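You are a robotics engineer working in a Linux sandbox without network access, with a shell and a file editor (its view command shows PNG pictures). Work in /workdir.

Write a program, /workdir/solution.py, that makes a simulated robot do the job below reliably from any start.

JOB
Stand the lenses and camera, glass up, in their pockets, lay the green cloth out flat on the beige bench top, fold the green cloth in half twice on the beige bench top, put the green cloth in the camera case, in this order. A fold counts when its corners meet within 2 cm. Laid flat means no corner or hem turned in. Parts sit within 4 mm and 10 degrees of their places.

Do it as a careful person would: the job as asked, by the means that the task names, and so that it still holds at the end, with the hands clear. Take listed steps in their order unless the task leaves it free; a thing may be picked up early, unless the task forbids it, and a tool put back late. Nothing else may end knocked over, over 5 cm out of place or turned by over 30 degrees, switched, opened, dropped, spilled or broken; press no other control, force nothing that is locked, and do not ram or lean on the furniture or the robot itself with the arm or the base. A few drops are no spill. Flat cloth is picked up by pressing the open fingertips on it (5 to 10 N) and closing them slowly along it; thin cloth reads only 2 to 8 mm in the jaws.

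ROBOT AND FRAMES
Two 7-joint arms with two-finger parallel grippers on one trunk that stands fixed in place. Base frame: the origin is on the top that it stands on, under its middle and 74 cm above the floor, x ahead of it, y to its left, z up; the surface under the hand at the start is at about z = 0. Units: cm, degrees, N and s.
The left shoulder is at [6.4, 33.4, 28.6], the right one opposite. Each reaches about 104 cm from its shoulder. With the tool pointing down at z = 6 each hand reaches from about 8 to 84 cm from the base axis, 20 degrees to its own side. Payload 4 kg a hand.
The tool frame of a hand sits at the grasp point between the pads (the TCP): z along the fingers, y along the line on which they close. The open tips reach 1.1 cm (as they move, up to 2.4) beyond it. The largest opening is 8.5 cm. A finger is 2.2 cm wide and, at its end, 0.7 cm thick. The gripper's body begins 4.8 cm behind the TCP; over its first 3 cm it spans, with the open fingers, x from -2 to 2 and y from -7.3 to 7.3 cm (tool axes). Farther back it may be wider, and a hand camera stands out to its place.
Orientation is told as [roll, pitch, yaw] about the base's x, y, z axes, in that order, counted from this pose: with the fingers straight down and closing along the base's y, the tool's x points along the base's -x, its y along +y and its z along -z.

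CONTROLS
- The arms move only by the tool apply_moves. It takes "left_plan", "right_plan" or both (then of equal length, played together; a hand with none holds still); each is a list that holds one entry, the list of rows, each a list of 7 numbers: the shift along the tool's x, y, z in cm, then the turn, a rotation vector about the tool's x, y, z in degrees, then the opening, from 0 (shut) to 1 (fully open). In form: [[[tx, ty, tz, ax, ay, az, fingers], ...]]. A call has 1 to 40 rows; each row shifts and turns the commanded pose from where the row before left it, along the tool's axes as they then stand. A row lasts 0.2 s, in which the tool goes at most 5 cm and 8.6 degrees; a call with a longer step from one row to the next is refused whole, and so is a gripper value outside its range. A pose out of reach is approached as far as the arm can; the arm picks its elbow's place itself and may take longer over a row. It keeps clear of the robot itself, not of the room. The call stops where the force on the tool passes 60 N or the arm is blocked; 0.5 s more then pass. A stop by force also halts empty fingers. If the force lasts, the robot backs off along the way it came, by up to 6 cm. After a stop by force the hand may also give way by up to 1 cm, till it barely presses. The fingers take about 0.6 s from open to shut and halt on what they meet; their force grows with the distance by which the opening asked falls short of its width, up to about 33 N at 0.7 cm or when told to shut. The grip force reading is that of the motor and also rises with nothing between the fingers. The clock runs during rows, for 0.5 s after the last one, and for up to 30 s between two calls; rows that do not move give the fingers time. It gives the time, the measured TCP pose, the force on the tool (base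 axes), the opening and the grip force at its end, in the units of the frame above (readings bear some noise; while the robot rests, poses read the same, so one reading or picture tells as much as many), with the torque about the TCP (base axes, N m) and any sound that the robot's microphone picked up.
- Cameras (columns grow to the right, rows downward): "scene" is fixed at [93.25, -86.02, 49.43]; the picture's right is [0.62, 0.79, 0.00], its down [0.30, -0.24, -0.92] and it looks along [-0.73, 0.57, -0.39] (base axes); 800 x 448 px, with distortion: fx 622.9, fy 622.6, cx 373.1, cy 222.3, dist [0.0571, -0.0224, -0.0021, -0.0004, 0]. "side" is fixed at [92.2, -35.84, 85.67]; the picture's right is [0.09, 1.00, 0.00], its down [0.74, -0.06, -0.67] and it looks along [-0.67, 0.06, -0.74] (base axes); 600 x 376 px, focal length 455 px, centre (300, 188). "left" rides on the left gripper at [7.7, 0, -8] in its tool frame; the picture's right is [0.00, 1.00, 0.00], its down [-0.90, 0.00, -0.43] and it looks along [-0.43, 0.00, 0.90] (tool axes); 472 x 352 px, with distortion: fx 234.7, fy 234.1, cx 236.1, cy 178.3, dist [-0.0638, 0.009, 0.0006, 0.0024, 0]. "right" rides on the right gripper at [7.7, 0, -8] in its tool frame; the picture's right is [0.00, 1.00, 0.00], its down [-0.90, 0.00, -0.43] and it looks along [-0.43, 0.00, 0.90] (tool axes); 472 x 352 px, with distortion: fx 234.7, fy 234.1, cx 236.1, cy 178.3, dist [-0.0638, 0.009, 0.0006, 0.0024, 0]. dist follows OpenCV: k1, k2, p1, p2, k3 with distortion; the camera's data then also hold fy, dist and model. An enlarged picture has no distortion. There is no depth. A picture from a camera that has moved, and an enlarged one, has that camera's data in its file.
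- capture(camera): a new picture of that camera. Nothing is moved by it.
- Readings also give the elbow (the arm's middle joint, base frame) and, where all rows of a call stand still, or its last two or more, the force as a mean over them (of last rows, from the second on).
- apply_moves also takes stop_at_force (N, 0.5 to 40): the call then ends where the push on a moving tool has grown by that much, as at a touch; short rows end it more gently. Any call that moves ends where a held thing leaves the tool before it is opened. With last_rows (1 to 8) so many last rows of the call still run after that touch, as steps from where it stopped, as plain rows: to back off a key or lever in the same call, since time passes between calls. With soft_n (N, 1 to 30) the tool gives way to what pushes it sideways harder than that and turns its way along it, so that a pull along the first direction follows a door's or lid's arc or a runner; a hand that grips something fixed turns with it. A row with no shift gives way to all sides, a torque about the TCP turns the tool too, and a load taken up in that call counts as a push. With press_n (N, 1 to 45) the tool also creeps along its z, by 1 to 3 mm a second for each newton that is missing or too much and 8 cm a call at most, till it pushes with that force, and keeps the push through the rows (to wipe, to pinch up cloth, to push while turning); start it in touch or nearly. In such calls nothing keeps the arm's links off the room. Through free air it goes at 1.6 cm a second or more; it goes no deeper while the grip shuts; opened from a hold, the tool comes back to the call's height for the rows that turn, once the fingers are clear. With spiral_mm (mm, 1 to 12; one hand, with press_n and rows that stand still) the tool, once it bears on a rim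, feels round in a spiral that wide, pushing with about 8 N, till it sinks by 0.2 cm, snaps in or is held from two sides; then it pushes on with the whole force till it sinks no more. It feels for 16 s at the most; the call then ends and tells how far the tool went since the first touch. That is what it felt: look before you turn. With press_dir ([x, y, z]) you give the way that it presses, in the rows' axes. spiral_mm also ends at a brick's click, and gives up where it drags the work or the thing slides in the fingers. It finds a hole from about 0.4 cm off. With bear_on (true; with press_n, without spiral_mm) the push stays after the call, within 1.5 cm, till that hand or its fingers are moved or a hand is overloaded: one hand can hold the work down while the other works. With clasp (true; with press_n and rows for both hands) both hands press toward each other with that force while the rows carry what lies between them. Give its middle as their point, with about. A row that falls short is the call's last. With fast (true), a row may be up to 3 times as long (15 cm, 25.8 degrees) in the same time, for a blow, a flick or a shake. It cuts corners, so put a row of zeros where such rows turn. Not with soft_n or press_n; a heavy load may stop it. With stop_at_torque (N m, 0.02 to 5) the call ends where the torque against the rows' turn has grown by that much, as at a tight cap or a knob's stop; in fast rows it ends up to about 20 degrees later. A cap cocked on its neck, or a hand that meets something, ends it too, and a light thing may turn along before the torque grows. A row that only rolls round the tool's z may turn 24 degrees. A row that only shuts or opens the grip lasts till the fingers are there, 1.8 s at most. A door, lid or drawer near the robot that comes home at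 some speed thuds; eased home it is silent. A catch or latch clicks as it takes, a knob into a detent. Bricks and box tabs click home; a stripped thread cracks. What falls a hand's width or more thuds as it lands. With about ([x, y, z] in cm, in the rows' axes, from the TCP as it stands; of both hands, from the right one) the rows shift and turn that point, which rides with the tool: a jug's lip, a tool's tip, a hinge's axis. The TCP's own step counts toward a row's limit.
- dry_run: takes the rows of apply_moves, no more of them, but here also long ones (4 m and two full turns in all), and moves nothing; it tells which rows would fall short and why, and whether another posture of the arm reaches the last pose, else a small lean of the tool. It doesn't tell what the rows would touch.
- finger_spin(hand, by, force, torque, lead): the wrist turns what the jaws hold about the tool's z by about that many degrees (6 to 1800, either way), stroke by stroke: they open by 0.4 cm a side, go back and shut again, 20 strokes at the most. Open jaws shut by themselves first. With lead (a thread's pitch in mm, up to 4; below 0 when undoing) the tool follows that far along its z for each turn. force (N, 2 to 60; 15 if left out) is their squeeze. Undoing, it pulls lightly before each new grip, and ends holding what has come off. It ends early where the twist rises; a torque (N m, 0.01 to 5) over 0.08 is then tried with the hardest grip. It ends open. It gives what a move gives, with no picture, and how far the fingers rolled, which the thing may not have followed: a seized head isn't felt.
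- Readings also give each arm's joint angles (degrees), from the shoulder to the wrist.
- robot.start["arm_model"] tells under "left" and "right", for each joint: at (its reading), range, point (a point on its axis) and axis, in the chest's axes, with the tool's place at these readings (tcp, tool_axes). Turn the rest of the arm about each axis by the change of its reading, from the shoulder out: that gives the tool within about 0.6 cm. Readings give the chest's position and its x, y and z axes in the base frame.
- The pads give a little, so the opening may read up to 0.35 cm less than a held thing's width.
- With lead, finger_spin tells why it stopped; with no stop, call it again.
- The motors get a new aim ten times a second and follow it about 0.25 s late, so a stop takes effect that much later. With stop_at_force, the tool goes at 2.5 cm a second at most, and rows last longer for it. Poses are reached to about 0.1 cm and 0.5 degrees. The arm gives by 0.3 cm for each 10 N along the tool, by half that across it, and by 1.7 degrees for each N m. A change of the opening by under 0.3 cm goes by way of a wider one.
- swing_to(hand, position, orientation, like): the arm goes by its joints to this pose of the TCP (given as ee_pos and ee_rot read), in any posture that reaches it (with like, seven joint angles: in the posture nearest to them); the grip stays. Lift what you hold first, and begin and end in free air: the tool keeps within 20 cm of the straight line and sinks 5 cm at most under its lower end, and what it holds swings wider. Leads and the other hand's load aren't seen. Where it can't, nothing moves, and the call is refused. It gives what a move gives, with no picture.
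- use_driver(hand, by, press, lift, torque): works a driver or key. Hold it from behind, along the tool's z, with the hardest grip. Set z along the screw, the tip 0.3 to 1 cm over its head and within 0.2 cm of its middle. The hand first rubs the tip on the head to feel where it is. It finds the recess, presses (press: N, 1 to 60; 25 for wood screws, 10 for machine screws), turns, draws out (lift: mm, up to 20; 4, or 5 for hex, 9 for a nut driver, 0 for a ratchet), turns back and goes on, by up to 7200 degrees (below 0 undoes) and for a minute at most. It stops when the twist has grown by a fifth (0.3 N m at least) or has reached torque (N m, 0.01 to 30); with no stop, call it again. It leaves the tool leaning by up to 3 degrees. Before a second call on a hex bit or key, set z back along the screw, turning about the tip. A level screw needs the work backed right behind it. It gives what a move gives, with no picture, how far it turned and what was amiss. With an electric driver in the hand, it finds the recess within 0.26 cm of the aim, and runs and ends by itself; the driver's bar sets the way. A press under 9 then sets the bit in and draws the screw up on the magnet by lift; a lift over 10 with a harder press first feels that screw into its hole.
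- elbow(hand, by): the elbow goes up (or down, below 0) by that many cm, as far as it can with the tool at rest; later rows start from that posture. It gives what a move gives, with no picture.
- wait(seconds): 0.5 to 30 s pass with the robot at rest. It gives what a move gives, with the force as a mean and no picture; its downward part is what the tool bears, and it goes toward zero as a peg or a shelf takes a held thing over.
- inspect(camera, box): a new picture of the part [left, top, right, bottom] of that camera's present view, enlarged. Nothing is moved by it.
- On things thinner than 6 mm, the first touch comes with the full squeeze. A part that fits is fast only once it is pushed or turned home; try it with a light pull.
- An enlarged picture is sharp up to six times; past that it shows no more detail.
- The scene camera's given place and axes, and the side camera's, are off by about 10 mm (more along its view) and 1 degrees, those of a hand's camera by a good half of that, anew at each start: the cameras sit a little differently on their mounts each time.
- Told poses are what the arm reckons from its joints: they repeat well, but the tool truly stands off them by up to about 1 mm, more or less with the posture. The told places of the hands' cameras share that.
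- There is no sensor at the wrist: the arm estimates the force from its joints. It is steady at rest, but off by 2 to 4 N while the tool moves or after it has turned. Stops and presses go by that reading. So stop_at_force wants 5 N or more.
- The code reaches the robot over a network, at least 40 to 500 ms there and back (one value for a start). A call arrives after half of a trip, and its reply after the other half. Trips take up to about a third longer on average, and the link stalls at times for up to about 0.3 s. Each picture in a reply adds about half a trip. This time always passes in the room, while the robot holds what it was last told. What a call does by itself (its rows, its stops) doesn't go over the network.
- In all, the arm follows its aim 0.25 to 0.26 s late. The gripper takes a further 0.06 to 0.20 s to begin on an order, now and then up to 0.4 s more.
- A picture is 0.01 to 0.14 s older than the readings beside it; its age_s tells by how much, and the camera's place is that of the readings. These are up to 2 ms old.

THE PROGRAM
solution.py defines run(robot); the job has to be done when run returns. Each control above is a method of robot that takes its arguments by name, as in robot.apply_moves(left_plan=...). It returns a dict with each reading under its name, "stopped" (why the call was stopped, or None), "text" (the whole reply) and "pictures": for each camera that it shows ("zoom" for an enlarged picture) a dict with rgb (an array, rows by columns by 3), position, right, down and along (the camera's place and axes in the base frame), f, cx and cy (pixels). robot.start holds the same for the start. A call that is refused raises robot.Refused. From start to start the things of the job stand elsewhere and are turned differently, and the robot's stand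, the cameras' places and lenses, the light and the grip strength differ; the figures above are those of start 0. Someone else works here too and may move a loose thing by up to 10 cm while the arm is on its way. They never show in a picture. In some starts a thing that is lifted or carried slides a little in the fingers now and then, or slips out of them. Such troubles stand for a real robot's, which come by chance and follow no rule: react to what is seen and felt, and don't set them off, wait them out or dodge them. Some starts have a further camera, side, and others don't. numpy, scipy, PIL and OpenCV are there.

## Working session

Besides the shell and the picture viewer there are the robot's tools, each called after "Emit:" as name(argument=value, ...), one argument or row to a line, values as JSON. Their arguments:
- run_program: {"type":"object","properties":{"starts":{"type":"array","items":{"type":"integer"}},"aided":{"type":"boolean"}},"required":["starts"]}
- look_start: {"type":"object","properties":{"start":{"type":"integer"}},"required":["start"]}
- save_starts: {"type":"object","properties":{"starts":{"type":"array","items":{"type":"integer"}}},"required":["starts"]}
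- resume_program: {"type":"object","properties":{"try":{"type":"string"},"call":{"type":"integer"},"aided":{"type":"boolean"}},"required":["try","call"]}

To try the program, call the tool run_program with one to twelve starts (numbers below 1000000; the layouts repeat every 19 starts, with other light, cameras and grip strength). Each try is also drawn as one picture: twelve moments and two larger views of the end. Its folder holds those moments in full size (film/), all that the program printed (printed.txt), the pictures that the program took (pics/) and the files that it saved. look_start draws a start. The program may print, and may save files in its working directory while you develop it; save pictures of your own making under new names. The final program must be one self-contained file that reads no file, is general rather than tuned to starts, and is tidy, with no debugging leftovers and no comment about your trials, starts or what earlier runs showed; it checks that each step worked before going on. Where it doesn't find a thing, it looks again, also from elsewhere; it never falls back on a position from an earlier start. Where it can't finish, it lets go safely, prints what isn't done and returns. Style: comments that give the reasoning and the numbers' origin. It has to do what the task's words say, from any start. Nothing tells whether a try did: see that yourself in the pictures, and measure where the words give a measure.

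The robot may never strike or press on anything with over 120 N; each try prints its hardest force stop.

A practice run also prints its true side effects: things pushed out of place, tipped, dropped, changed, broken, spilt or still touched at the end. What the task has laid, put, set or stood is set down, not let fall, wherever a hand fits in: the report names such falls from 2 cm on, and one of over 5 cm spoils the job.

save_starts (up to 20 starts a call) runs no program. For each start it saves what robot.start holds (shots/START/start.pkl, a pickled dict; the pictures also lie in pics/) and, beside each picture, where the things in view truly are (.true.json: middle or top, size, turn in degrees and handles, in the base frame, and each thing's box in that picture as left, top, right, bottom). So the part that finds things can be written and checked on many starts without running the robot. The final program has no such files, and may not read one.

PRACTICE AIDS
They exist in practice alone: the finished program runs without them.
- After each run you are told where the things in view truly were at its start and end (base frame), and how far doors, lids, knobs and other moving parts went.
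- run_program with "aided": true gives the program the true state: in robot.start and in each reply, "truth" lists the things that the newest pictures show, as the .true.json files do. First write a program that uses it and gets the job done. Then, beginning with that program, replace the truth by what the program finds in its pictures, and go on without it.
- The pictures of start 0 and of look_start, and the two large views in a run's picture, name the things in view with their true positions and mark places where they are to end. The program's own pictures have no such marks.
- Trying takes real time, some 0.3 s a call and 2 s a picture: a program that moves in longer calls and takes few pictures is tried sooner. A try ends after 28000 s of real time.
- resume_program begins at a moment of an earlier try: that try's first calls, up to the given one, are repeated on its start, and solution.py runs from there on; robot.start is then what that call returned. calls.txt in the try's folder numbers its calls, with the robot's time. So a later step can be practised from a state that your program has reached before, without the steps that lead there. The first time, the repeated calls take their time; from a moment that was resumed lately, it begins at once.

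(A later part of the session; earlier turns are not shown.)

```bash
cd /workdir; cat src/a_rig.py
```

```text
import collections
import contextlib
import functools
import itertools

import cv2
import numpy as np
from scipy import ndimage
from scipy.spatial.transform import Rotation

HANDS = ("left", "right")
SIDE = {"left": 1.0, "right": -1.0}
OTHER = {"left": "right", "right": "left"}
UP = np.array([0.0, 0.0, 1.0])
DOWN = np.diag([-1.0, 1.0, -1.0])  # the tool's axes at roll = pitch = yaw = 0


class Trouble(Exception):
    """A step did not work; whoever catches it looks again and retries."""


def attempt(step, times=2):
    """Runs a step, and again if it meets trouble. Tells whether it got through."""
    for _ in range(times):
        try:
            step()
            return True
        except Trouble as trouble:
            print(f"Trouble: {trouble}.")
    return False


# ---------------------------------------------------------------- geometry

def unit(v):
    v = np.asarray(v, float)
    return v / np.maximum(np.linalg.norm(v, axis=-1, keepdims=True), 1e-9)


def length(v):
    return np.linalg.norm(v, axis=-1)


def at_height(p, z):
    return np.array([p[0], p[1], z], float)


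def heading(degrees):
    return np.array([np.cos(np.radians(degrees)), np.sin(np.radians(degrees)), 0.0])


def bearing(v):
    return float(np.degrees(np.arctan2(v[1], v[0])))


def wrap(degrees):
    return (degrees + 180.0) % 360.0 - 180.0


def turn(axis, degrees):
    return cv2.Rodrigues(unit(axis) * np.radians(degrees))[0]


def turn_between(a, b):
    """Rotation vector (degrees, in a's axes) that takes the axes a to the axes b."""
    return Rotation.from_matrix(a.T @ b).as_rotvec(degrees=True)


def tool_axes(yaw, lean=0.0, toward=0.0):
    """Fingers down at that yaw, then leant so that they point toward a bearing."""
    return turn(heading(toward - 90), lean) @ turn(UP, yaw) @ DOWN


def lean_and_yaw(axes):
    """Undoes tool_axes: the lean as a rotation vector, and the yaw, in degrees."""
    lean = unit(np.cross(-UP, axes[:, 2])) * np.degrees(np.arccos(np.clip(-axes[2, 2], -1, 1)))
    return lean, bearing(-(turn(lean, -length(lean)) @ axes)[:, 0])


# ---------------------------------------------------------------- the arms

# From arm_model: shoulder to elbow, elbow to wrist, wrist to TCP.
UPPER_ARM, FOREARM, WRIST = 42.1, 31.4, 30.95


def shoulder(hand):
    return np.array([6.0, 33.0 * SIDE[hand], 28.6])


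def posture(hand, p, axes):
    """Joint angles for a tool pose with the elbow straight up, or None if out of reach."""
    d = p - WRIST * axes[:, 2] - shoulder(hand)
    cos_elbow = (d @ d - UPPER_ARM ** 2 - FOREARM ** 2) / (2 * UPPER_ARM * FOREARM)
    if abs(cos_elbow) > 1:
        return None
    elbow = np.arccos(cos_elbow)
    swing = np.arctan2(d[1], d[0])
    lift = np.arctan2(np.hypot(d[0], d[1]), d[2]) - np.arctan2(
        FOREARM * np.sin(elbow), UPPER_ARM + FOREARM * cos_elbow)
    ca, sa, cb, sb = np.cos(swing), np.sin(swing), np.cos(lift + elbow), np.sin(lift + elbow)
    m = np.array([[ca * cb, sa * cb, -sb], [-sa, ca, 0], [ca * sb, sa * sb, cb]]) @ axes
    s = SIDE[hand]
    return np.degrees([-s * swing, lift, 0.0, elbow, s * np.arctan2(m[1, 2], m[0, 2]),
                       np.arccos(np.clip(m[2, 2], -1, 1)), s * np.arctan2(-m[2, 1], m[2, 0])])


def easy_yaw(hand, p):
    """The yaw that leaves the last joint in the middle of its range."""
    return bearing(np.asarray(p, float) - shoulder(hand)) + 180.0


def strain(hand, p, axes, bent_back=False):
    """Under 1 the pose is comfortable. Beyond, a joint nears its end, and the arm answers
    that by throwing its elbow out, as far as the walls behind and beside the bench. The wrist is
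    bent_back if the tool got there by tipping outward in the arm's own plane."""
    q = posture(hand, p, axes)
    if q is None:
        return 9.0
    if bent_back:
        q[4:] = 0, 61, 0  # as good as mid-range
    # Two arms' radii and the camera on the wrist want 19 cm from the other arm's column.
    gap = min(length((at - shoulder(OTHER[hand]))[:2]) for at in (p - WRIST * axes[:, 2],
                                                                  p - WRIST / 2 * axes[:, 2]))
    return max(abs(q[0]) / 95, (45 - q[1]) / 50, abs(q[3] - 80) / 58, abs(q[4]) / 110,
               abs(q[5] - 61) / 49, abs(q[6]) / 122, 1 + (19 - gap) / 20)


def unwound(hand, p, axes):
    """lean_and_yaw, with the yaw counted on from the one that is easiest on the last joint."""
    lean, yaw = lean_and_yaw(axes)
    middle = easy_yaw(hand, p - WRIST * axes[:, 2])
    return lean, middle + wrap(yaw - middle)


def between(hand, start, end, shares):
    """Poses on the straight way between two, turning the way round the last joint allows."""
    leans, yaws = zip(unwound(hand, *start[:2]), unwound(hand, *end[:2]))
    poses = []
    for share in shares:
        lean = leans[0] + share * (leans[1] - leans[0])
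        yaw = yaws[0] + share * (yaws[1] - yaws[0])
        poses.append((start[0] + share * (end[0] - start[0]),
                      turn(lean, length(lean)) @ turn(UP, yaw) @ DOWN))
    return poses


def tip_reach(opening):
    """How far the tips stand beyond the TCP: they swing on 5.7 cm links, from 1.1 to 2.4 cm."""
    return np.sqrt(5.7 ** 2 - (opening / 2 - 0.55) ** 2) - 3.27


def easy_pose(hand, tip, wanted, toward=None):
    """The pose with the shut fingertips at tip, leant from the wanted axes as little as
    comfortable reach allows: toward that bearing or back, else in the arm's own plane."""
    if toward is None:
        toward = bearing(tip - shoulder(hand))
    best = None
    for lean in np.arange(-55, 56, 2.5):
        axes = turn(heading(toward - 90), lean) @ wanted
        p = tip - tip_reach(0) * axes[:, 2]
        cost = max(strain(hand, p, axes), 0.92) + abs(lean) / 400
        if best is None or cost < best[0]:
            best = cost, p, axes
    return best[1:]


@functools.lru_cache(None)
def hand_skin(opening):
    """Points on the pads, the fingers' backs and the balls of hand_balls, in the tool's axes."""
    middles, radii = hand_balls(np.zeros(3), np.eye(3), opening)
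    spokes = unit(np.array(list(np.ndindex(3, 3, 3))) - 1)
    fingers = [(x * wide, s * (opening / 2 + out), tip_reach(opening) - back - more)
               for wide, out, back in ((1.1, 0, 0), (1.1, 0.75, 0), (0.8, 1.5, 0.8))
               for x in (-1, 0, 1) for s in (-1, 1) for more in (0, 1.5, 3)]
    return np.vstack([fingers, *(middles[:, None] + radii[:, None, None] * spokes)])


def hand_balls(p, axes, opening):
    """Middles and radii of balls that cover the hand behind its pads: links, knuckles, camera,
    the two boxes on the wrist, the body and the wrist joint."""
    balls = np.array([ball for s in (-1, 1) for ball in (
        (0, s * (opening / 2 + 1.3), tip_reach(opening) - 5.4, 1.9), (0, s * 5.2, -7.0, 2.1),
        (6.5, s * 3.0, -15.0, 2.3))] + [
        (8.2, 0, -9.3, 2.3), (-4.8, 0, -11.0, 2.2), (0, 0, -10.0, 4.0), (0, 0, -16.0, 4.3),
        (0, 0, -23.0, 4.5), (0, 0, -WRIST, 6.0)])
    return p + balls[:, :3] @ axes.T, balls[:, 3]


def arm_balls(hand, p, axes, opening):
    """hand_balls and more of them along the arm. The robot keeps its links' axes 11 cm apart."""
    middles, radii = hand_balls(p, axes, opening)
    q = posture(hand, p, axes)
    if q is None:
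        return middles, radii
    elbow = shoulder(hand) + UPPER_ARM * turn(heading(90 - SIDE[hand] * q[0]), q[1]) @ UP
    links = np.vstack([np.linspace(shoulder(hand), elbow, 10), np.linspace(elbow, middles[-1], 7)])
    return np.vstack([middles, links]), np.r_[radii, np.full(len(links), 5.5)]


def clearance(balls, others):
    return (length(balls[0][:, None] - others[0]) - balls[1][:, None] - others[1]).min()


# ---------------------------------------------------------------- pictures

# A hand camera's place, and its right, down and along as columns, in the tool's axes.
CAMERA_PLACE = np.array([7.7, 0.0, -8.0])
CAMERA_AXES = turn([0, 1, 0], -25.45) @ turn(UP, 90)


class View:
    """A hand camera's picture. mount is that camera's error (shift in cm, turn in degrees, both
    in its own axes); all its views share the array, so calibrating corrects the older ones too."""

    def __init__(self, picture, mount, tool, opening):
        self.tool, self.opening = tool, opening
        self.rgb = np.ascontiguousarray(picture["rgb"])
        # For ratios of brightness; the 12 drowns the grain in the dark.
        self.smooth = cv2.GaussianBlur(self.rgb.astype(np.float32), (0, 0), 0.7) + 12
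        self.mount = mount
        # Counted from the told pose of the tool, so that its error cancels when the tool goes there.
        self.told_eye = tool[0] + tool[1] @ CAMERA_PLACE
        self.told_axes = tool[1] @ CAMERA_AXES
        self.focal = np.array([picture["f"], picture.get("fy", picture["f"])], float)
        self.centre = np.array([picture["cx"], picture["cy"]]) - 0.5  # to count from a pixel's middle
        self.dist = np.array(picture.get("dist", np.zeros(5)), float)
        self.size = np.array(self.rgb.shape[1::-1])

    @property
    def eye(self):
        return self.told_eye + self.told_axes @ self.mount[:3]

    @property
    def axes(self):
        return self.told_axes @ turn(self.mount[3:], length(self.mount[3:]))

    def pixels(self, points):
        local = (np.asarray(points, float) - self.eye) @ self.axes
        xy = local[..., :2] / np.maximum(local[..., 2:], 1e-3)
        if self.dist.any():
            k1, k2, p1, p2, _ = self.dist
            x, y = xy[..., 0], xy[..., 1]
            r = np.minimum(x * x + y * y, 2.5)  # the polynomial folds back outside the picture
            gain = 1 + k1 * r + k2 * r * r
            xy = np.stack([x * gain + 2 * p1 * x * y + p2 * (r + 2 * x * x),
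                           y * gain + 2 * p2 * x * y + p1 * (r + 2 * y * y)], axis=-1)
        return xy * self.focal + self.centre

    def rays(self, pixels):
        xy = (np.asarray(pixels, float).reshape(-1, 1, 2) - self.centre) / self.focal
        xy = cv2.undistortPoints(xy, np.eye(3), self.dist).reshape(-1, 2)
        return unit(np.c_[xy, np.ones(len(xy))] @ self.axes.T)

    def on_plane(self, pixels, z):
        rays = self.rays(pixels)
        return self.eye + rays * ((z - self.eye[2]) / rays[:, 2:])

    def inside(self, pixels):
        return np.all((pixels >= 0) & (pixels <= self.size - 1), axis=-1)

    def bench_colour(self):
        """The colour of the pale things in the picture, mostly bench; it tells the colour cast."""
        total = self.smooth.sum(axis=2)
        pale = (np.ptp(self.smooth, axis=2) < 0.085 * total) & (total > np.percentile(total, 60))
        return np.median(self.smooth[pale], axis=0) if pale.sum() > 500 else np.full(3, total.mean() / 2.5)

    def cover(self, bodies):
        """A mask of the pixels that these convex bodies, each given by points, cover."""
        mask = np.zeros(self.rgb.shape[:2], np.uint8)
        for points in bodies:
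            hull = cv2.convexHull(np.clip(self.pixels(points), -2e4, 2e4).round().astype(np.int32))
            cv2.fillConvexPoly(mask, hull, 1)
        return mask

    def fingers(self):
        """A mask of the hand's own pads and links, with 0.1 cm to spare."""
        p, axes = self.tool
        gap, tip = self.opening / 2, tip_reach(self.opening) - 0.28  # as the pads show in pictures
        return self.cover(p + box_points(middle, half) @ axes.T for s in (-1, 1) for middle, half in (
            ((0, s * (gap + 0.4), tip - 1.9), (1.2, 0.5, 2.0)),
            ((0, s * (gap + 1.1), tip - 2.6), (0.9, 0.6, 2.2)),
            ((0, s * (gap + 1.6), tip - 6.2), (2.0, 1.8, 2.4))))

    def pad_outline(self):
        """Points and tangents on the three edges of each pad that stand against the background."""
        p, axes = self.tool
        gap, tip = self.opening / 2, tip_reach(self.opening) - 0.28
        edges = np.array([[(1.1, gap + 0.55, tip), (1.1, gap + 0.15, tip)],
                          [(0.55, gap - 0.04, tip), (-0.65, gap - 0.04, tip)],
                          [(-1.1, gap + 0.03, tip - 0.9), (-1.1, gap + 0.03, tip - 3.0)]])
        points = [np.linspace(a, b, 10) for s in (-1, 1) for a, b in edges * (1, s, 1)]
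        tangents = [-s * unit(b - a) for s in (-1, 1) for a, b in edges * (1, s, 1)]
        return p + np.vstack(points) @ axes.T, np.repeat(tangents, 10, axis=0) @ axes.T


# ---------------------------------------------------------------- the robot

FULL_OPENING = 8.5
ROW_SECONDS = 0.2


class Rig:
    """Moves in the base frame and pictures, on top of the robot's own calls."""

    def __init__(self, robot):
        self.robot = robot
        self.state = dict(robot.start)
        self.opening = {hand: min(self.width(hand), FULL_OPENING) for hand in HANDS}
        self.mount = {hand: np.zeros(6) for hand in HANDS}
        self.first_view = {hand: View(robot.start["pictures"][hand], self.mount[hand],
                                      self.pose(hand), self.width(hand)) for hand in HANDS}

    def call(self, name, **arguments):
        try:
            reply = getattr(self.robot, name)(**arguments)
        except self.robot.Refused as refusal:
            raise Trouble(f"{name} was refused: {refusal}") from None
        self.state.update(reply)
        return reply

    def pose(self, hand):
        told = Rotation.from_euler("xyz", self.state[hand + "_ee_rot"], degrees=True)
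        return np.array(self.state[hand + "_ee_pos"], float), told.as_matrix() @ DOWN

    def width(self, hand):
        return float(self.state[hand + "_width"])

    def squeeze(self, hand):
        return float(self.state[hand + "_gripper_force"])

    def force(self, hand):
        return np.array(self.state[hand + "_force"], float)

    def move(self, paths, speed=20.0, rest=0, **options):
        """Takes each hand named in paths through its list of (position, axes) or (position, axes,
        opening in cm), the hands in step, at up to speed cm/s. Tells why it stopped, or None."""
        now = {hand: (*self.pose(hand), self.opening[hand]) for hand in paths}
        rows = {hand: [] for hand in paths}
        for goals in zip(*paths.values()):
            goals = {hand: (*goal, now[hand][2])[:3] for hand, goal in zip(paths, goals)}
            count = 1
            for hand, goal in goals.items():
                way = between(hand, now[hand], goal, np.linspace(0, 1, 5))
                degrees = 4 * max(length(turn_between(a[1], b[1])) for a, b in zip(way, way[1:]))
                count = max(count, degrees / 8.0,  # a row may turn 8.6 degrees
                            length(goal[0] - now[hand][0]) / (speed * ROW_SECONDS),
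                            abs(goal[2] - now[hand][2]) / (speed * ROW_SECONDS))
            count = int(np.ceil(count))
            shares = np.arange(1, count + 1) / count
            for hand, goal in goals.items():
                p, axes, opening = now[hand]
                for share, (next_p, next_axes) in zip(shares, between(hand, now[hand], goal, shares)):
                    fingers = np.clip((opening + share * (goal[2] - opening)) / FULL_OPENING, 0, 1)
                    row = [*(axes.T @ (next_p - p)), *turn_between(axes, next_axes), fingers]
                    rows[hand].append([float(value) for value in row])
                    p, axes = next_p, next_axes
                now[hand] = goal
        for hand in paths:
            rows[hand] += [[0.0] * 6 + rows[hand][-1][6:]] * rest
            self.opening[hand] = now[hand][2]
        for first in range(0, len(rows[hand]), 40):
            plans = {hand + "_plan": [rows[hand][first:first + 40]] for hand in paths}
            stopped = self.call("apply_moves", **plans, **options)["stopped"]
            if stopped:
                return stopped
        return None

    def glide(self, paths, **options):
        """A move on which nothing should be met or lost."""
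        stopped = self.move(paths, **options)
        if stopped:
            raise Trouble(stopped)
        for hand, path in paths.items():  # the robot holds an arm back from the other without a word
            p, axes = self.pose(hand)
            if length(p - path[-1][0]) > 1.0 or length(turn_between(axes, path[-1][1])) > 5:
                raise Trouble(f"the {hand} hand fell short of its aim")

    def swing(self, hand, p, axes):
        angles = Rotation.from_matrix(axes @ DOWN).as_euler("xyz", degrees=True)
        self.call("swing_to", hand=hand, position=p.tolist(), orientation=angles.tolist(),
                  like=posture(hand, p, axes).tolist())

    def raise_elbow(self, hand):
        """Rows let the elbow drift sideways, toward the walls; this puts it back on top."""
        q = posture(hand, *self.pose(hand))
        if q is not None:
            top = shoulder(hand)[2] + UPPER_ARM * np.cos(np.radians(q[1]))
            sag = top - self.state[hand + "_elbow"][2]
            if sag > 1.0:
                self.call("elbow", hand=hand, by=float(sag + 1.0))

    def look(self, hand, points=None):
        """A picture from that hand: the whole, or enlarged on these points."""
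        p, axes = self.pose(hand)
        if points is None:
            picture = self.call("capture", camera=hand)["pictures"][hand]
        else:
            # The camera rides on the tool, so its first picture tells where a point of the
            # tool's frame shows.
            first = self.first_view[hand]
            pixels = first.pixels((np.asarray(points) - p) @ axes @ first.tool[1].T + first.tool[0])
            half = np.clip((np.ptp(pixels, axis=0) / first.size).max(), 1 / 6, 1) * first.size / 2
            middle = np.clip((pixels.min(axis=0) + pixels.max(axis=0)) / 2, half, first.size - half)
            box = [int(round(v)) for v in (*(middle - half), *(middle + half))]
            picture = self.call("inspect", camera=hand, box=box)["pictures"]["zoom"]
        return View(picture, self.mount[hand], (p, axes), self.width(hand))


def viewpoint(hand, target, distance, slant=0.0, toward=0.0, twist=0.0):
    """A comfortable tool pose whose camera sees target from that distance, as nearly as may be
    along a line slanted toward a bearing and with the last joint twisted that far."""
    best = None
    wanted = tool_axes(0, slant, toward)[:, 2]
    outward = heading(bearing(target - shoulder(hand)))
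    for give in np.linspace(-0.9, 0.9, 13):
        sight = unit(wanted + give * outward)
        for less in (1.0, 0.7, 0.4, 0.0):
            axes = tool_axes(easy_yaw(hand, target - (distance + 20) * sight) + less * twist,
                             np.degrees(np.arccos(-sight[2])), bearing(sight))
            # The part of the picture above the fingers has its middle 18 degrees off the tool's z.
            axes = axes @ turn([0, 1, 0], 18)
            p = target - distance * sight - axes @ CAMERA_PLACE
            cost = 20 * max(strain(hand, p, axes) - 0.95, 0) + abs(give) + 0.5 * (1 - less)
            if best is None or cost < best[0]:
                best = cost, p, axes
    return best[1:]


def box_points(middle, half):
    signs = np.array([[x, y, z] for x in (-1, 1) for y in (-1, 1) for z in (-1, 1)])
    return np.asarray(middle) + signs * half
```

```bash
cd /workdir; cat src/d_clothsee.py src/e_scene.py; cat dev/exp16.py; cat dev/b.sh; cat dev/hook.py; cat dev/resbase.py | head -80
```

```text
# ---------------------------------------------------------------- seeing the cloth

def greenness(view):
    """About 0 on bench, case and robot, 0.2 to 0.4 on the cloth; shadows don't change it."""
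    red, green, blue = np.moveaxis((view.smooth - 6) / (view.bench_colour() - 6), 2, 0)
    return np.minimum((green - red) / (green + red), 3 * (green - blue) / (green + blue) + 0.08)


OUTLINE_STEP = 0.2
Tip = collections.namedtuple("Tip", "place inward angle")


def cloth_rim(view):
    """The pixels round the largest green patch, or None."""
    green = cv2.resize(greenness(view), None, fx=2, fy=2)
    mask = cv2.morphologyEx((green > 0.075).astype(np.uint8), cv2.MORPH_OPEN, np.ones((3, 3)))
    mask = cv2.morphologyEx(mask, cv2.MORPH_CLOSE, np.ones((5, 5)))  # the sheen on a crease is grey
    count, labels = cv2.connectedComponents(mask)
    sure = np.bincount(labels[green > 0.18], minlength=count)
    sure[0] = 0
    if sure.max() < 600:
        return None
    rims, _ = cv2.findContours((labels == sure.argmax()).astype(np.uint8), cv2.RETR_EXTERNAL,
                               cv2.CHAIN_APPROX_NONE)
    return max(rims, key=len)[:, 0] / 2 - 0.25


class Outline:
    """The outline of the lying cloth, anticlockwise, in the base frame."""

    def __init__(self, view, rim, z=0.15):
        self.view = view
        self.cut_off = bool(rim.min() < 1 or np.any(rim > view.size - 2))
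        points = ndimage.gaussian_filter1d(view.on_plane(rim, z), 1.2, axis=0, mode="wrap")
        moments = cv2.moments(points[:, :2].astype(np.float32))
        self.area = moments["m00"]
        self.middle = np.array([moments["m10"] / self.area, moments["m01"] / self.area, 0])
        if cv2.contourArea(points[:, :2].astype(np.float32), oriented=True) < 0:
            points = points[::-1]
        run = np.r_[0, np.cumsum(length(np.diff(points, axis=0)))]
        even = np.arange(0, run[-1], OUTLINE_STEP)
        self.points = np.c_[np.interp(even, run, points[:, 0]), np.interp(even, run, points[:, 1]),
                            np.zeros(len(even))]
        _, self.extents, slant = cv2.minAreaRect(self.points[:, :2].astype(np.float32))
        self.slant = (slant + 68) % 90 - 68

    def angles(self, arm):
        """The inner angle at each point between the chords of that length, and its bisector."""
        steps = int(arm / OUTLINE_STEP)
        ahead, back = (np.roll(self.points, k, axis=0) - self.points for k in (-steps, steps))
        first = np.degrees(np.arctan2(ahead[:, 1], ahead[:, 0]))
        angle = (np.degrees(np.arctan2(back[:, 1], back[:, 0])) - first) % 360
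        return angle, first + angle / 2

    def tips(self, bluntest=140):
        """The points that stick out."""
        wide, inward = self.angles(4.0)
        angle = (wide + self.angles(1.2)[0]) / 2
        least = ndimage.minimum_filter1d(angle, int(4.0 / OUTLINE_STEP), mode="wrap")
        return [Tip(self.points[k], inward[k], angle[k])
                for k in np.flatnonzero((angle == least) & (angle < bluntest))]

    def beside(self, place, along=0.0):
        """The point that lies so far along the outline from the one nearest to a place."""
        k = (length(self.points - place).argmin() + round(along / OUTLINE_STEP)) % len(self.points)
        angle, inward = self.angles(2.0)
        return Tip(self.points[k], inward[k], angle[k])

    def shift_in(self, view, spot):
        """How far a closer view has the outline round a spot shifted: by the arms' errors, a few
        mm. Raises Trouble if it shows something else there."""
        grid = plane_grid(spot[:2] - 8, spot[:2] + 8, 0.1, 0.15)
        pixels = view.pixels(grid)
        usable = view.inside(pixels) & (sample(cv2.dilate(view.fingers(), np.ones((9, 9))), pixels) == 0)
        green = sample(greenness(view), pixels) > 0.075
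        before = np.zeros(np.add(green.shape, 20), np.uint8)
        cv2.fillPoly(before, [np.round(160 * (self.points - grid[0, 0] + 1)[:, 1::-1]).astype(np.int32)], 1, shift=4)
        wrong = 0.01 * cv2.matchTemplate(before.astype(np.float32), green.astype(np.float32), cv2.TM_SQDIFF,
                                         mask=usable.astype(np.float32))  # in cm2
        shifts = -plane_grid((-1, -1), (1.05, 1.05), 0.1, 0)
        best = np.unravel_index((wrong + 1.5 * length(shifts)).argmin(), wrong.shape)
        print("shift_in", shifts[best], wrong[best], 0.01 * usable.sum())
        if wrong[best] > 0.002 * usable.sum():
            raise Trouble("the cloth isn't where it was")
        return shifts[best]

    def farthest(self, way, around=None):
        """The middle of the last 0.8 cm that stick out toward a bearing: of the whole outline, or within
        5 cm of a place. That is 0.4 cm inside a single corner, and between two that nearly meet."""
        away = 0 if around is None else np.maximum(length(self.points - around) - 5, 0)
        far = self.points @ heading(way) - 10 * away
        return self.points[(far > far.max() - 0.8) & (length(self.points - self.points[far.argmax()]) < 4)].mean(axis=0)

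    def corner(self, tip, skip=2.5):
        """The corner in which the two hems at a tip would meet, leaving out their last skip cm."""
        k = length(self.points - tip).argmin()
        stretch = np.arange(skip / OUTLINE_STEP, (skip + 6.5) / OUTLINE_STEP).astype(int)
        hems = [self.points[(k + way * stretch) % len(self.points)] for way in (1, -1)]
        ways = [unit(np.polyfit(stretch, hem, 1)[0]) for hem in hems]
        normals = np.cross(ways, UP)
        place = np.linalg.lstsq(normals, (normals * np.mean(hems, axis=1)).sum(axis=1), rcond=None)[0]
        return Tip(place, bearing(sum(ways)), (bearing(ways[1]) - bearing(ways[0])) % 360)

    def corners(self):
        """The four corners of a cloth that lies about square to the bench: near left, near right,
        far right, far left. Also gives how far the cloth stays from each, which is more than a few
        mm if the corner is turned in."""
        corners = np.array([self.corner(self.farthest(self.slant + diagonal)).place for diagonal in (135, 225, 315, 45)])
        return corners, length(corners[:, None] - self.points).min(axis=1)

    def waviness(self, corners):
        """How far the outline strays from the straight lines between these corners."""
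        polygon = corners[:, :2].astype(np.float32)
        return max(abs(cv2.pointPolygonTest(polygon, (x, y), True)) for x, y, _ in self.points[::3])


def front_edge(view, y):
    """The x at which the pale bench ends and the darker floor shows, or None."""
    grid = plane_grid((45, y - 25), (75, y + 25), 0.2, 0)
    pixels = view.pixels(grid)
    blue = np.log(sample(view.smooth, pixels)[..., 2])
    usable = view.inside(pixels) & (sample(ndimage.maximum_filter(greenness(view), 5), pixels) < 0.075)
    usable = usable[:-6] & usable[6:]
    drop = ((blue[:-6] - blue[6:]) * usable).sum(axis=1) / np.maximum(usable.sum(axis=1), 120)
    return grid[drop.argmax() + 3, 0, 0] if drop.max() > 0.2 else None


# ---------------------------------------------------------------- what stands where

class Relief:
    """The heights of everything on the bench, on a raster."""

    LOW, HIGH, STEP = np.array([-15.0, -100.0]), np.array([95.0, 100.0]), 0.2

    def __init__(self, case, parts):
        grid = plane_grid(self.LOW, self.HIGH, self.STEP, 0)
        self.heights = case.height(grid).astype(np.float32)
        for part in sorted(parts, key=lambda part: np.vstack(part.bodies())[:, 2].max()):
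            corners = np.vstack(part.bodies())
            cv2.fillConvexPoly(self.heights, cv2.convexHull(self.cells(corners)[:, ::-1].copy()),
                               corners[:, 2].max())
        self.wall_y = case.board.origin[1] + 63  # on the left, at the bench's end
        self.widened = {}

    def cells(self, points):
        cells = np.round((points[..., :2] - self.LOW) / self.STEP).astype(np.int32)
        return np.clip(cells, 0, np.array(self.heights.shape, np.int32) - 1)

    def room(self, points, margin):
        """How far the lowest of these points is above whatever stands within margin of it."""
        if margin not in self.widened:
            size = 2 * round(margin / self.STEP) + 1
            self.widened[margin] = cv2.dilate(self.heights,
                                              cv2.getStructuringElement(cv2.MORPH_ELLIPSE, (size, size)))
        return (points[:, 2] - self.widened[margin][tuple(self.cells(points).T)]).min()

    def cramped(self, points):
        """Whether any of these points comes near the wall, the trunk or an arm's column."""
        columns = np.array([np.zeros(3), *map(shoulder, HANDS)])
        return points[:, 1].max() > self.wall_y - 3 or length((points[:, None] - columns)[..., :2]).min() < 8


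def posed(points, pose):
    return pose[0] + points @ pose[1].T


def raised(pose, by):
    return pose[0] + by * UP, pose[1]


def low_way(hand, start, end, points, relief, spare):
    """Poses from start to above end, just so high that these points, which ride with the tool,
    pass spare cm over and beside everything. The way bends round the arm's own column."""
    poses = between(hand, start, end, np.linspace(0, 1, 41))
    spokes = np.array([at_height(p - WRIST * axes[:, 2] - shoulder(hand), 0) for p, axes in poses])
    lack = np.maximum(min(length(spokes[0]), length(spokes[-1]), 32) - length(spokes), 0)
    poses = [(p + push, axes) for (p, axes), push in zip(poses, lack[:, None] * unit(spokes))]
    needed = [pose[0][2] + spare - relief.room(posed(points, pose), spare) for pose in poses]
    level = max((z for z, (p, _) in zip(needed, poses) if z > p[2]), default=0)
    return [(at_height(p, max(p[2], z)), axes)
            for z, (p, axes) in zip([level] * 6 + needed[-1:], poses[::8] + poses[-1:])]


class Scene:
    """What is known of the bench, and the ways across it."""

    def __init__(self, rig):
        self.rig = rig
        self.case = None
        self.parts = {}

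    def relief(self, without=None):
        return Relief(self.case, [part for name, part in self.parts.items() if name != without])

    def travel(self, hand, pose, opening=FULL_OPENING, other_stays=False):
        """Takes the empty hand to a pose, or as far above it as clears everything by 1.6 cm. The other
        arm makes way if it has to and its fingers are open."""
        rig, other = self.rig, OTHER[hand]
        if length(rig.pose(hand)[0] - pose[0]) + length(turn_between(rig.pose(hand)[1], pose[1])) < 1:
            return
        points = np.vstack([hand_skin(opening), hand_skin(round(rig.width(hand), 1))])
        relief = self.relief()
        p, axes = rig.pose(hand)
        way = [(p, axes)]
        if axes[2, 0] > 0.5 and axes[:, 2] @ unit(at_height(p - shoulder(hand), 0)) > 0.6:
            # A wrist that is bent back comes forward the way it went.
            way += low_way(hand, way[0], easy_pose(hand, p, tool_axes(easy_yaw(hand, p))), points, relief, 1.6)
        way += low_way(hand, way[-1], pose, points, relief, 1.6)
        if rig.opening[other] > 0 and not other_stays:
            balls = arm_balls(other, *rig.pose(other), rig.width(other))
            if min(clearance(arm_balls(hand, *step, opening), balls) for step in way[2:]) < 2:
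                self.park(other, other_stays=True)
        rig.glide({hand: way[1:2] + [(*step, opening) for step in way[2:]]}, rest=1)
        rig.raise_elbow(hand)

    def park(self, hand, other_stays=False):
        """Takes a hand to its own side, out of the other's way and sight."""
        y = self.case.origin[1]
        p = np.array([33, max(y + 50, 40) if hand == "left" else min(y - 45, -35), 36.0])
        self.travel(hand, (p, tool_axes(easy_yaw(hand, p))), other_stays=other_stays)

    def look_at(self, hand, target, distance, slant=0.0, toward=0.0, twist=0.0, points=None):
        self.travel(hand, viewpoint(hand, target, distance, slant, toward, twist))
        return self.rig.look(hand, points)

    def get_bearings(self):
        """Unwinds the wrists, finds the case, and calibrates each hand's camera on its foam."""
        rig = self.rig
        rig.swing("right", np.array([40, -45, 40.0]), tool_axes(180))
        rig.swing("left", np.array([43, 12, 40.0]), tool_axes(180))
        self.case = self.search_case("left")
        for hand in ("right", "left"):
            self.park(OTHER[hand])
            for _ in range(3):
                if self.calibrate(hand):
                    break
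                self.case = self.search_case(hand)
            else:
                raise Trouble(f"the {hand} camera's pictures of the case don't agree")

    def search_case(self, hand):
        first = 12 if self.case is None else self.case.origin[1]
        for y in (first, first - 15, first + 15):
            self.rig.glide({hand: [easy_pose(hand, np.array([43, y, 37.6]), tool_axes(180))]}, rest=1)
            case = find_case(self.rig.look(hand))
            if case:
                return case
        raise Trouble("the case isn't to be seen")

    def calibrate(self, hand):
        rig, strip = self.rig, self.case.strip()
        outward = bearing(strip.mean(axis=0) - shoulder(hand))
        views, pad_views = [], []
        for way in ((25, 22, outward + 90, -70), (34, 0, 0, 0), (25, 22, outward - 90, 70)):
            self.travel(hand, viewpoint(hand, strip.mean(axis=0), *way), 4.0)
            views.append(rig.look(hand, strip))
            pad_views.append(rig.look(hand, posed(box_points([0, 0, 0.5], [1.2, 3.8, 2.0]), rig.pose(hand))))
        rig.mount[hand][:] = 0
        case, share = fit_case(views, [find_strip(view, self.case) for view in views],
                               mounts=[rig.mount[hand]], pad_views=pad_views)
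        print("calibrated", hand, case.pose, share, rig.mount[hand])
        if share < 0.6:
            rig.mount[hand][:] = 0
            return False
        self.case = case
        return True

    def seat(self, name):
        """The part as it stands in its pocket."""
        return Part(name, self.case.pocket(name) + SHAPES[name][1] / 2 * UP, self.case.axes)

    def seated(self, name):
        """Whether the part was last seen in its pocket, inside the job's 4 mm and 10 degrees."""
        part = self.parts.get(name)
        return part is not None and length(part.middle - self.seat(name).middle) < 0.35 and part.tilt < 8

    def follow_case(self, case):
        """Takes a new measure of the case; what sits in its pockets has gone along."""
        seated = list(filter(self.seated, SHAPES))
        case.board = self.case.board
        self.case = case
        self.parts.update({name: self.seat(name) for name in seated})

    def measure_case(self, hand):
        """Finds the case again from above, also if it was moved. The grip stays."""
        rig = self.rig
        for enough in (0.87, 0.8, 0.7):  # the long sides alone make up 0.77
            strip = self.case.strip()
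            self.travel(hand, viewpoint(hand, strip.mean(axis=0), 27, 15, 180), rig.opening[hand])
            view = rig.look(hand, strip)
            case, share = max((fit_case([view], [guess], self.parts.values())
                               for guess in (self.case, find_strip(view, self.case))), key=lambda fit: fit[1])
            print("case", case.pose, share)
            if share > enough:
                return self.follow_case(case)
            self.follow_case(self.search_case(hand))
        raise Trouble("the pockets aren't to be seen")

    def check_pockets(self, hand):
        """Measures the parts believed to be in their pockets, and forgets those that aren't there."""
        self.rig.move({hand: [(*raised(self.rig.pose(hand), 2), FULL_OPENING)]})
        self.measure_case(hand)
        for name in list(filter(self.seated, SHAPES)):
            seat = self.seat(name)
            view = self.rig.look(hand, box_points(seat.middle + UP, 3.0))
            # Held upright and at the seat's height, one that leans or stands high shows off to one side.
            self.parts[name], share = refit_part(
                seat, view, self.hiding(view, seat),
                lambda part: 10 * np.r_[part.middle[2] - seat.middle[2], 2 * part.axis[:2]],
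                all_round(0.15), (0.15, 0.12))
            print("pocket", name, self.parts[name].middle - seat.middle, self.parts[name].tilt, share)
            if share < 0.72 or not self.seated(name):
                del self.parts[name]

    def hiding(self, view, part):
        """A mask of where the fingers, nearer parts or a pocket's walls hide this part."""
        distance = length(part.middle - view.eye)
        mask = view.fingers() | view.cover(
            body for other in self.parts.values() for body in other.bodies()
            if other.name != part.name and length(other.middle - view.eye) < distance)
        if within(self.case.to_own(part.middle), *Case.FOAM):
            points = part.to_base(1.15 * skin(part.name, 0.3)[0])
            if points[:, 2].min() < Case.FOAM_Z - 1:
                mask |= 1 - view.cover([points[points[:, 2] > Case.FOAM_Z + 0.3]])
        return mask

_G=Fingers
class Fingers(_G):
    def peek(self,hand='right',at=None):
        self.rig.look(hand,box_points(self.tip(hand)+UP if at is None else at,3.5)); cl()
    def clamp(self,edge):
        log('CLAMP',edge); cl()
        try: _G.clamp(self,edge)
        finally: self.peek()
    def turn_round(self,o,*a):
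        if Folding.last=='turn': note('turn',9,o)
        Folding.last='turn'; _G.turn_round(self,o,*a)
def note(last,s,o):
    t=cl(); c,g=o.corners(); k=np.array(t['own_corners']); D=np.sort(length(k[:,None]-k),axis=1)
    log('SURVEY',last,'->',s,'miss %.1f'%(D[:,1].max() if last=='halve' else D.max()),'area %.0f'%o.area,'gaps',g,'sides',length(c-np.roll(c,-1,0)),'wav %.2f'%o.waviness(c),c[:,:2].round(1).tolist())
_F=Folding
class Folding(_F):
    last='heap'; forced=False
    def hanging(self):
        f=self.fingers
        if self.last in('quarter',): log('HELD',self.last,[f.tip(h).round(2).tolist() for h in HANDS]); f.peek()
    def corner_below(self,hand):
        c=_F.corner_below(self,hand); log('corner',hand,c); cl(); return c
    def judge(self,o):
        s=_F.judge(self,o); note(self.last,s,o)
        T=_t.time()-_T0
        if not self.forced and s==FLAT and self.last=='shake_out' and KEY%3: self.forced=True; s=0; log('Looking again: FORCED')
        if T>TMAX and s<QUARTERED or s==0 and T>TMAX-600: raise SystemExit
        return s
def _w(n):
    def f(self,*a):
        Folding.last=n; return getattr(_F,n)(self,*a)
    setattr(Folding,n,f)
for n in 'shake_out lay_again halve quarter pack'.split(): _w(n)
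def go(robot):
    global KEY
    for t in robot.start.get('truth',[]):
        if 'centre' in t: _TR[t['name']]=t
    KEY=layout()
    rig=Rig(robot); scene=Scene(rig); scene.get_bearings(); f=Folding(scene)
    f.run(); log('END',f.stage)
TMAX=2200
#!/bin/sh
cd /workdir; cat src/*.py dev/hook.py dev/resbase.py dev/exp$1.py > solution.py; shift; for a in "$@"; do echo "$a" >> solution.py; done; python3 -c "compile(open('solution.py').read(),'s','exec')"; date +%T

# ---- dev instrumentation
import time as _t, pickle as _pk
np.set_printoptions(precision=2,suppress=True,linewidth=200)
_T0=_t.time(); _N=[0]; _TR={}; _V=[0]
def log(*a):
    with open('log.txt','a') as f: f.write(' '.join(str(x) for x in a)+'\n')
print=log
_call=Rig.call
def _c(self,name,**k):
    try: r=_call(self,name,**k)
    except Trouble as e:
        log('   ! REFUSED',e); raise
    _N[0]+=1
    for t in r.get('truth',[]):
        if 'centre' in t: _TR[t['name']]=t
    if name not in('capture','inspect','dry_run'):
        hs=[h for h in HANDS if h+'_plan' in k or k.get('hand')==h]
        log('   #%d %.0fs/%.0f %s'%(_N[0],self.state['clock'],_t.time()-_T0,name[:5]),*['%s %s F%s w%.2f g%.0f el%s'%(h[0],np.round(self.pose(h)[0],2),np.round(self.force(h)),self.width(h),self.state[h+'_gripper_force'],np.round(self.state[h+'_elbow'])) for h in hs],(r['stopped'] or '')[:110],*[l for l in r['text'].split('\n') if not l.startswith(('left','right','clock','chest','stopped'))])
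    return r
Rig.call=_c
_look=Rig.look
def _l(self,hand,points=None):
    v=_look(self,hand,points); _V[0]+=1; v.n=_V[0]
    pic=dict(next(iter(self.state['pictures'].values())))
    cv2.imwrite('v%03d.png'%v.n,pic.pop('rgb')[:,:,::-1])
    with open('views.pkl','ab') as f: _pk.dump(dict(n=v.n,pic=pic,hand=hand,pose={h:self.pose(h) for h in HANDS},width={h:self.width(h) for h in HANDS},mount=self.mount[hand].copy(),truth=dict(_TR),call=_N[0]),f)
    log('   view',v.n,hand,'#%d'%_N[0])
    return v
Rig.look=_l
def snap(rig,cam='side'):
    if cam in rig.robot.start['pictures']: rig.call('capture',camera=cam)
def cl():
    t=_TR.get('green cloth')
    if t: log('CLOTH',t['own_corners'],t['top_z'],t['lies_open'],{k:v for k,v in t.items() if k not in('name','centre','corners','own_corners','top_z','lies_open')} or '')
    return t
_LAY={0: [27.1, -67.5], 1: [28.1, -77.1], 2: [24.6, -73.0], 3: [23.2, -37.6], 4: [26.1, -71.9], 5: [21.8, -78.6], 6: [28.1, -74.6], 7: [28.6, -42.7], 8: [22.5, -44.7], 9: [24.8, -38.3], 10: [24.9, -75.2], 11: [27.0, -72.6], 12: [28.9, -43.8], 13: [28.2, -78.8], 14: [22.5, -39.7], 15: [24.3, -77.2], 16: [18.4, -73.6], 17: [23.0, -74.4], 18: [18.5, -43.6]}
def layout():
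    c=_TR['green cloth']['centre'][:2]
    return min(_LAY,key=lambda k:length(np.subtract(_LAY[k],c)))

class _R:
    def __init__(s,robot): s._r=robot; s.start=dict(robot.start); s.Refused=robot.Refused
    def __getattr__(s,n): return getattr(s._r,n)
_FIX={}; _Z=[0]
def zoom(rig,p,half=20,cam=None,tag=''):
    cam=cam or 'scene'
    if cam not in _FIX:
        try: _FIX[cam]=rig.call('capture',camera=cam)['pictures'][cam]
        except Trouble: _FIX[cam]=None
    c=_FIX[cam]
    if c is None: return
    d=np.asarray(p,float)-c['position']; z=d@c['along']; u=c['f']*(d@c['right'])/z+c['cx']; v=c['f']*(d@c['down'])/z+c['cy']; h=half*c['f']/z
    H,W=c['rgb'].shape[:2]; h=min(h,H/1.4-1); u=np.clip(u,h,W-h); v=np.clip(v,.7*h,H-.7*h)
    r=rig.call('inspect',camera=cam,box=[int(u-h),int(v-.7*h),int(u+h),int(v+.7*h)])
    _Z[0]+=1; cv2.imwrite('z%02d_%s.png'%(_Z[0],tag),r['pictures']['zoom']['rgb'][:,:,::-1]); log('   zoom',_Z[0],tag); cl()
def resumed(robot):
    key=np.r_[robot.start['right_ee_pos'],robot.start['left_ee_pos']]
    for t in robot.start.get('truth',[]):
        if 'centre' in t: _TR[t['name']]=t
    cc=_TR['green cloth']['centre']
    e=min(_RES,key=lambda e:length(key-e[2])+length(np.subtract(cc,e[5])))
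    log('RESUMED',e[0],e[1],length(key-e[2]),length(np.subtract(cc,e[5]))); cl()
    r=_R(robot); r.start['pictures']=dict(robot.start['pictures']); r.start['pictures']['left']=robot.capture(camera='left')['pictures']['left']; _N[0]=e[1]+1
    rig=Rig(r); scene=Scene(rig); scene.case=Case(*e[4])
    for h in HANDS: rig.mount[h][:]=e[3][h]
    v=rig.first_view['right']
    return e[0],rig,scene,Outline(v,cloth_rim(v))
_run=run
def run(robot):
    import traceback
    try: go(robot)
    except SystemExit: pass
    except Exception: log('EXC',traceback.format_exc())
def report(f,name,stage):
    f.stage=stage; o=f.survey(); t=cl(); c,g=o.corners(); k=np.array(t['own_corners'])
    D=np.sort(length(k[:,None]-k),axis=1)
    log('SURVEY',name,'->',f.judge(o),'miss %.1f'%(D[:,1].max() if stage==FLAT else D.max()),'area %.0f'%o.area,'gaps',g,'sides',length(c-np.roll(c,-1,0)),'wav %.2f'%o.waviness(c),c[:,:2].round(1).tolist())
    return o
```

```bash
cd /workdir/runs/024_start142; grep -n "" log.txt | sed -n '/apex/,+42p' | head -70 | cut -c1-260
```

```text
bash: cd: /workdir/runs/024_start142: No such file or directory
grep: log.txt: No such file or directory
```

```bash
cd /workdir/runs/024_start152; grep -n "fell short" log.txt | head -3; n=$(grep -n "fell short" log.txt | head -1 | cut -d: -f1); sed -n "$((n-25)),$((n+20))p" log.txt | cut -c1-280
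```

```text
157:Looking again: the right hand fell short of its aim.
165:Looking again: the right hand fell short of its aim.
173:Looking again: the right hand fell short of its aim.
   #104 279s/950 apply l [ 31.08 -34.32   8.44] F[ 2. -2.  0.] w0.45 g0 el[20.  2. 53.] r [ 40.88 -58.99   9.11] F[-2. -0.  2.] w0.48 g0 el[ 17. -59.  60.] 
   #105 283s/955 apply l [39.95  7.46 30.17] F[ 0. -1.  1.] w8.51 g0 el[16. 26. 69.] 
   #106 287s/960 apply r [ 34.61 -49.42  37.18] F[-1. -2.  1.] w8.51 g0 el[  8. -28.  70.] 
   view 26 right #107
CLOTH [[56.1, -28.6, 0.3], [21.4, -31.8, 0.1], [25.2, -67.2, 0.2], [56.6, -63.7, 0.1]] 1.7 0.94 
SURVEY turn -> 9 miss 49.4 area 1192 gaps [0.45 0.23 0.19 0.73] sides [35.96 31.52 35.77 35.47] wav 2.35 [[21.2, -31.6], [25.2, -67.3], [56.5, -63.8], [56.5, -28.0]]
   #108 291s/965 apply r [ 28.34 -52.49   7.79] F[-1. -0.  0.] w0.45 g0 el[ 37. -29.  57.] 
   #109 292s/966 elbow r [ 28.34 -52.49   7.81] F[-1. -0.  0.] w0.45 g0 el[ 37. -29.  57.] 
   #110 296s/971 apply l [ 51.6  -39.91   7.31] F[ 2. -0.  0.] w0.48 g0 el[32.  2. 40.] 
   #111 298s/973 apply l [ 51.44 -40.01   3.17] F[ 2. -1.  1.] w0.48 g0 el[33.  2. 38.] r [ 28.38 -52.66   3.49] F[-1. -1.  1.] w0.45 g0 el[ 43. -29.  48.] 
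   #112 299s/976 apply r [ 28.4  -52.68   2.59] F[-2. -1.  4.] w0.45 g0 el[ 44. -29.  47.] 
   #113 301s/981 apply l [ 51.49 -40.1    2.68] F[-1.  1.  8.] w0.48 g0 el[33.  2. 37.] 
   #114 302s/984 apply l [ 50.43 -39.27   2.64] F[ 3. -0.  6.] w0.48 g1 el[32.  2. 38.] r [ 29.14 -53.82   2.94] F[-0. -2.  2.] w0.45 g0 el[ 46. -29.  40.] stopped in row 3 (right hand): the arm was blocked (forearm on the other arm); the commanded pose is now the m the left wris
   #115 306s/994 apply l [ 50.46 -39.32   4.86] F[ 2. -3.  1.] w0.48 g0 el[37.  5. 33.] r [ 29.12 -53.71   6.41] F[-0. -0.  1.] w0.45 g0 el[ 44. -28.  45.]  the left wrist leant on something, up to 9 N hardest press of base, trunk or arm so far: 50 N stops so far: 1
   #116 307s/995 apply l [ 50.47 -39.32   7.52] F[ 1. -1.  0.] w2.27 g0 el[37.  6. 34.]  hardest press of base, trunk or arm so far: 50 N stops so far: 1
   #117 308s/997 apply r [ 29.14 -56.53  12.5 ] F[-1. -1.  2.] w4.03 g0 el[ 41. -29.  52.]  hardest press of base, trunk or arm so far: 50 N stops so far: 1
   #118 313s/1001 apply l [39.86  7.49 30.  ] F[-1. -3.  1.] w8.51 g0 el[33. 38. 61.]  hardest press of base, trunk or arm so far: 50 N stops so far: 1
   #119 316s/1004 elbow l [39.85  7.49 30.  ] F[-1. -2.  2.] w8.51 g0 el[20. 30. 68.]  hardest press of base, trunk or arm so far: 50 N stops so far: 1
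   #120 319s/1008 apply r [ 34.54 -49.38  37.18] F[-1. -1.  2.] w8.48 g0 el[ 18. -22.  67.]  hardest press of base, trunk or arm so far: 50 N stops so far: 1
   #121 320s/1009 elbow r [ 34.54 -49.38  37.17] F[-0. -2.  2.] w8.48 g0 el[  9. -27.  70.]  hardest press of base, trunk or arm so far: 50 N stops so far: 1
   view 27 right #122
CLOTH [[53.6, -27.4, 0.3], [19.9, -34.1, 0.1], [26.2, -68.8, 0.2], [57.9, -62.3, 0.0]] 1.6 0.94 
SURVEY turn -> 0 miss 49.6 area 1186 gaps [0.3  0.19 0.17 0.86] sides [35.29 32.55 35.83 35.02] wav 1.91 [[19.7, -34.0], [26.1, -68.7], [58.0, -62.3], [54.0, -26.7]]
take {'left': Pinch(spot=array([ 52.07, -29.24,   0.  ]), way=-173.53770094936846, opening=3.6, at_edge=True, drop=0.13, route=[(array([ 52.07, -29.24,  20.  ]), 0.0), (array([ 62.2, -26.8,  35.9]), -6.554088548018143), (array([ 22.8, -26.8,   1.8]), -6.554088548018143)]), 'right
   #123 325s/1015 apply r [ 54.09 -58.81  11.94] F[-1. -1.  0.] w3.55 g0 el[ 46. -29.  40.]  hardest press of base, trunk or arm so far: 50 N stops so far: 1
Looking again: the right hand fell short of its aim.
   #124 328s/1018 apply r [ 38.04 -49.83  37.27] F[-1. -1.  2.] w8.51 g0 el[ 26. -21.  64.]  hardest press of base, trunk or arm so far: 50 N stops so far: 1
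   #125 330s/1020 elbow r [ 38.07 -49.81  37.28] F[-1. -1.  2.] w8.51 g0 el[ 11. -29.  70.]  hardest press of base, trunk or arm so far: 50 N stops so far: 1
   view 28 right #126
CLOTH [[53.6, -27.4, 0.3], [19.9, -34.1, 0.1], [26.2, -68.8, 0.2], [57.9, -62.3, 0.0]] 1.6 0.94 
SURVEY lay_again -> 0 miss 49.6 area 1187 gaps [0.38 0.11 0.17 0.87] sides [35.4  32.51 35.81 34.94] wav 1.93 [[19.8, -33.9], [26.1, -68.7], [58.0, -62.3], [54.0, -26.7]]
take {'left': Pinch(spot=array([ 52.08, -29.34,   0.  ]), way=-173.52577170264664, opening=3.6, at_edge=True, drop=0.13, route=[(array([ 52.08, -29.34,  20.  ]), 0.0), (array([ 62.2, -26.8,  35.9]), -6.618875578002019), (array([ 22.8, -26.8,   1.8]), -6.618875578002019)]), 'right
   #127 335s/1026 apply r [ 54.49 -58.65  12.3 ] F[-2. -0.  2.] w3.65 g0 el[ 46. -29.  42.]  hardest press of base, trunk or arm so far: 50 N stops so far: 1
Looking again: the right hand fell short of its aim.
   #128 338s/1030 apply r [ 37.84 -49.81  37.2 ] F[-3. -1.  3.] w8.48 g0 el[ 25. -21.  64.]  hardest press of base, trunk or arm so far: 50 N stops so far: 1
   #129 340s/1032 elbow r [ 37.87 -49.83  37.18] F[-1. -1.  2.] w8.48 g0 el[ 11. -29.  70.]  hardest press of base, trunk or arm so far: 50 N stops so far: 1
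   view 29 right #130
CLOTH [[53.6, -27.4, 0.3], [19.9, -34.1, 0.1], [26.2, -68.8, 0.2], [57.9, -62.3, 0.0]] 1.6 0.94 
SURVEY lay_again -> 0 miss 49.6 area 1187 gaps [0.39 0.15 0.23 0.86] sides [35.42 32.54 35.79 34.98] wav 1.96 [[19.8, -34.0], [26.2, -68.8], [58.1, -62.3], [54.0, -26.8]]
take {'right': Pinch(spot=array([ 35.53, -61.6 ,   0.  ]), way=np.float64(207.89454641367928), opening=3.2, at_edge=False, drop=0.0, route=())} 1.3729042541025358 [(array([ 0., -0.,  0.]), 117.89454641367928)]
   #131 344s/1037 apply r [ 36.16 -58.85  14.32] F[-1. -1.  3.] w3.23 g0 el[ 42. -29.  50.]  hardest press of base, trunk or arm so far: 50 N stops so far: 1
Looking again: the right hand fell short of its aim.
   #132 347s/1041 apply r [ 38.   -49.78  37.29] F[-1. -1.  2.] w8.51 g0 el[ 26. -21.  64.]  hardest press of base, trunk or arm so far: 50 N stops so far: 1
   #133 349s/1043 elbow r [ 38.   -49.8   37.33] F[ 1. -1.  2.] w8.51 g0 el[ 11. -29.  70.]  hardest press of base, trunk or arm so far: 50 N stops so far: 1
   view 30 right #134
CLOTH [[53.6, -27.4, 0.3], [19.9, -34.1, 0.1], [26.2, -68.8, 0.2], [57.9, -62.3, 0.0]] 1.6 0.94 
```

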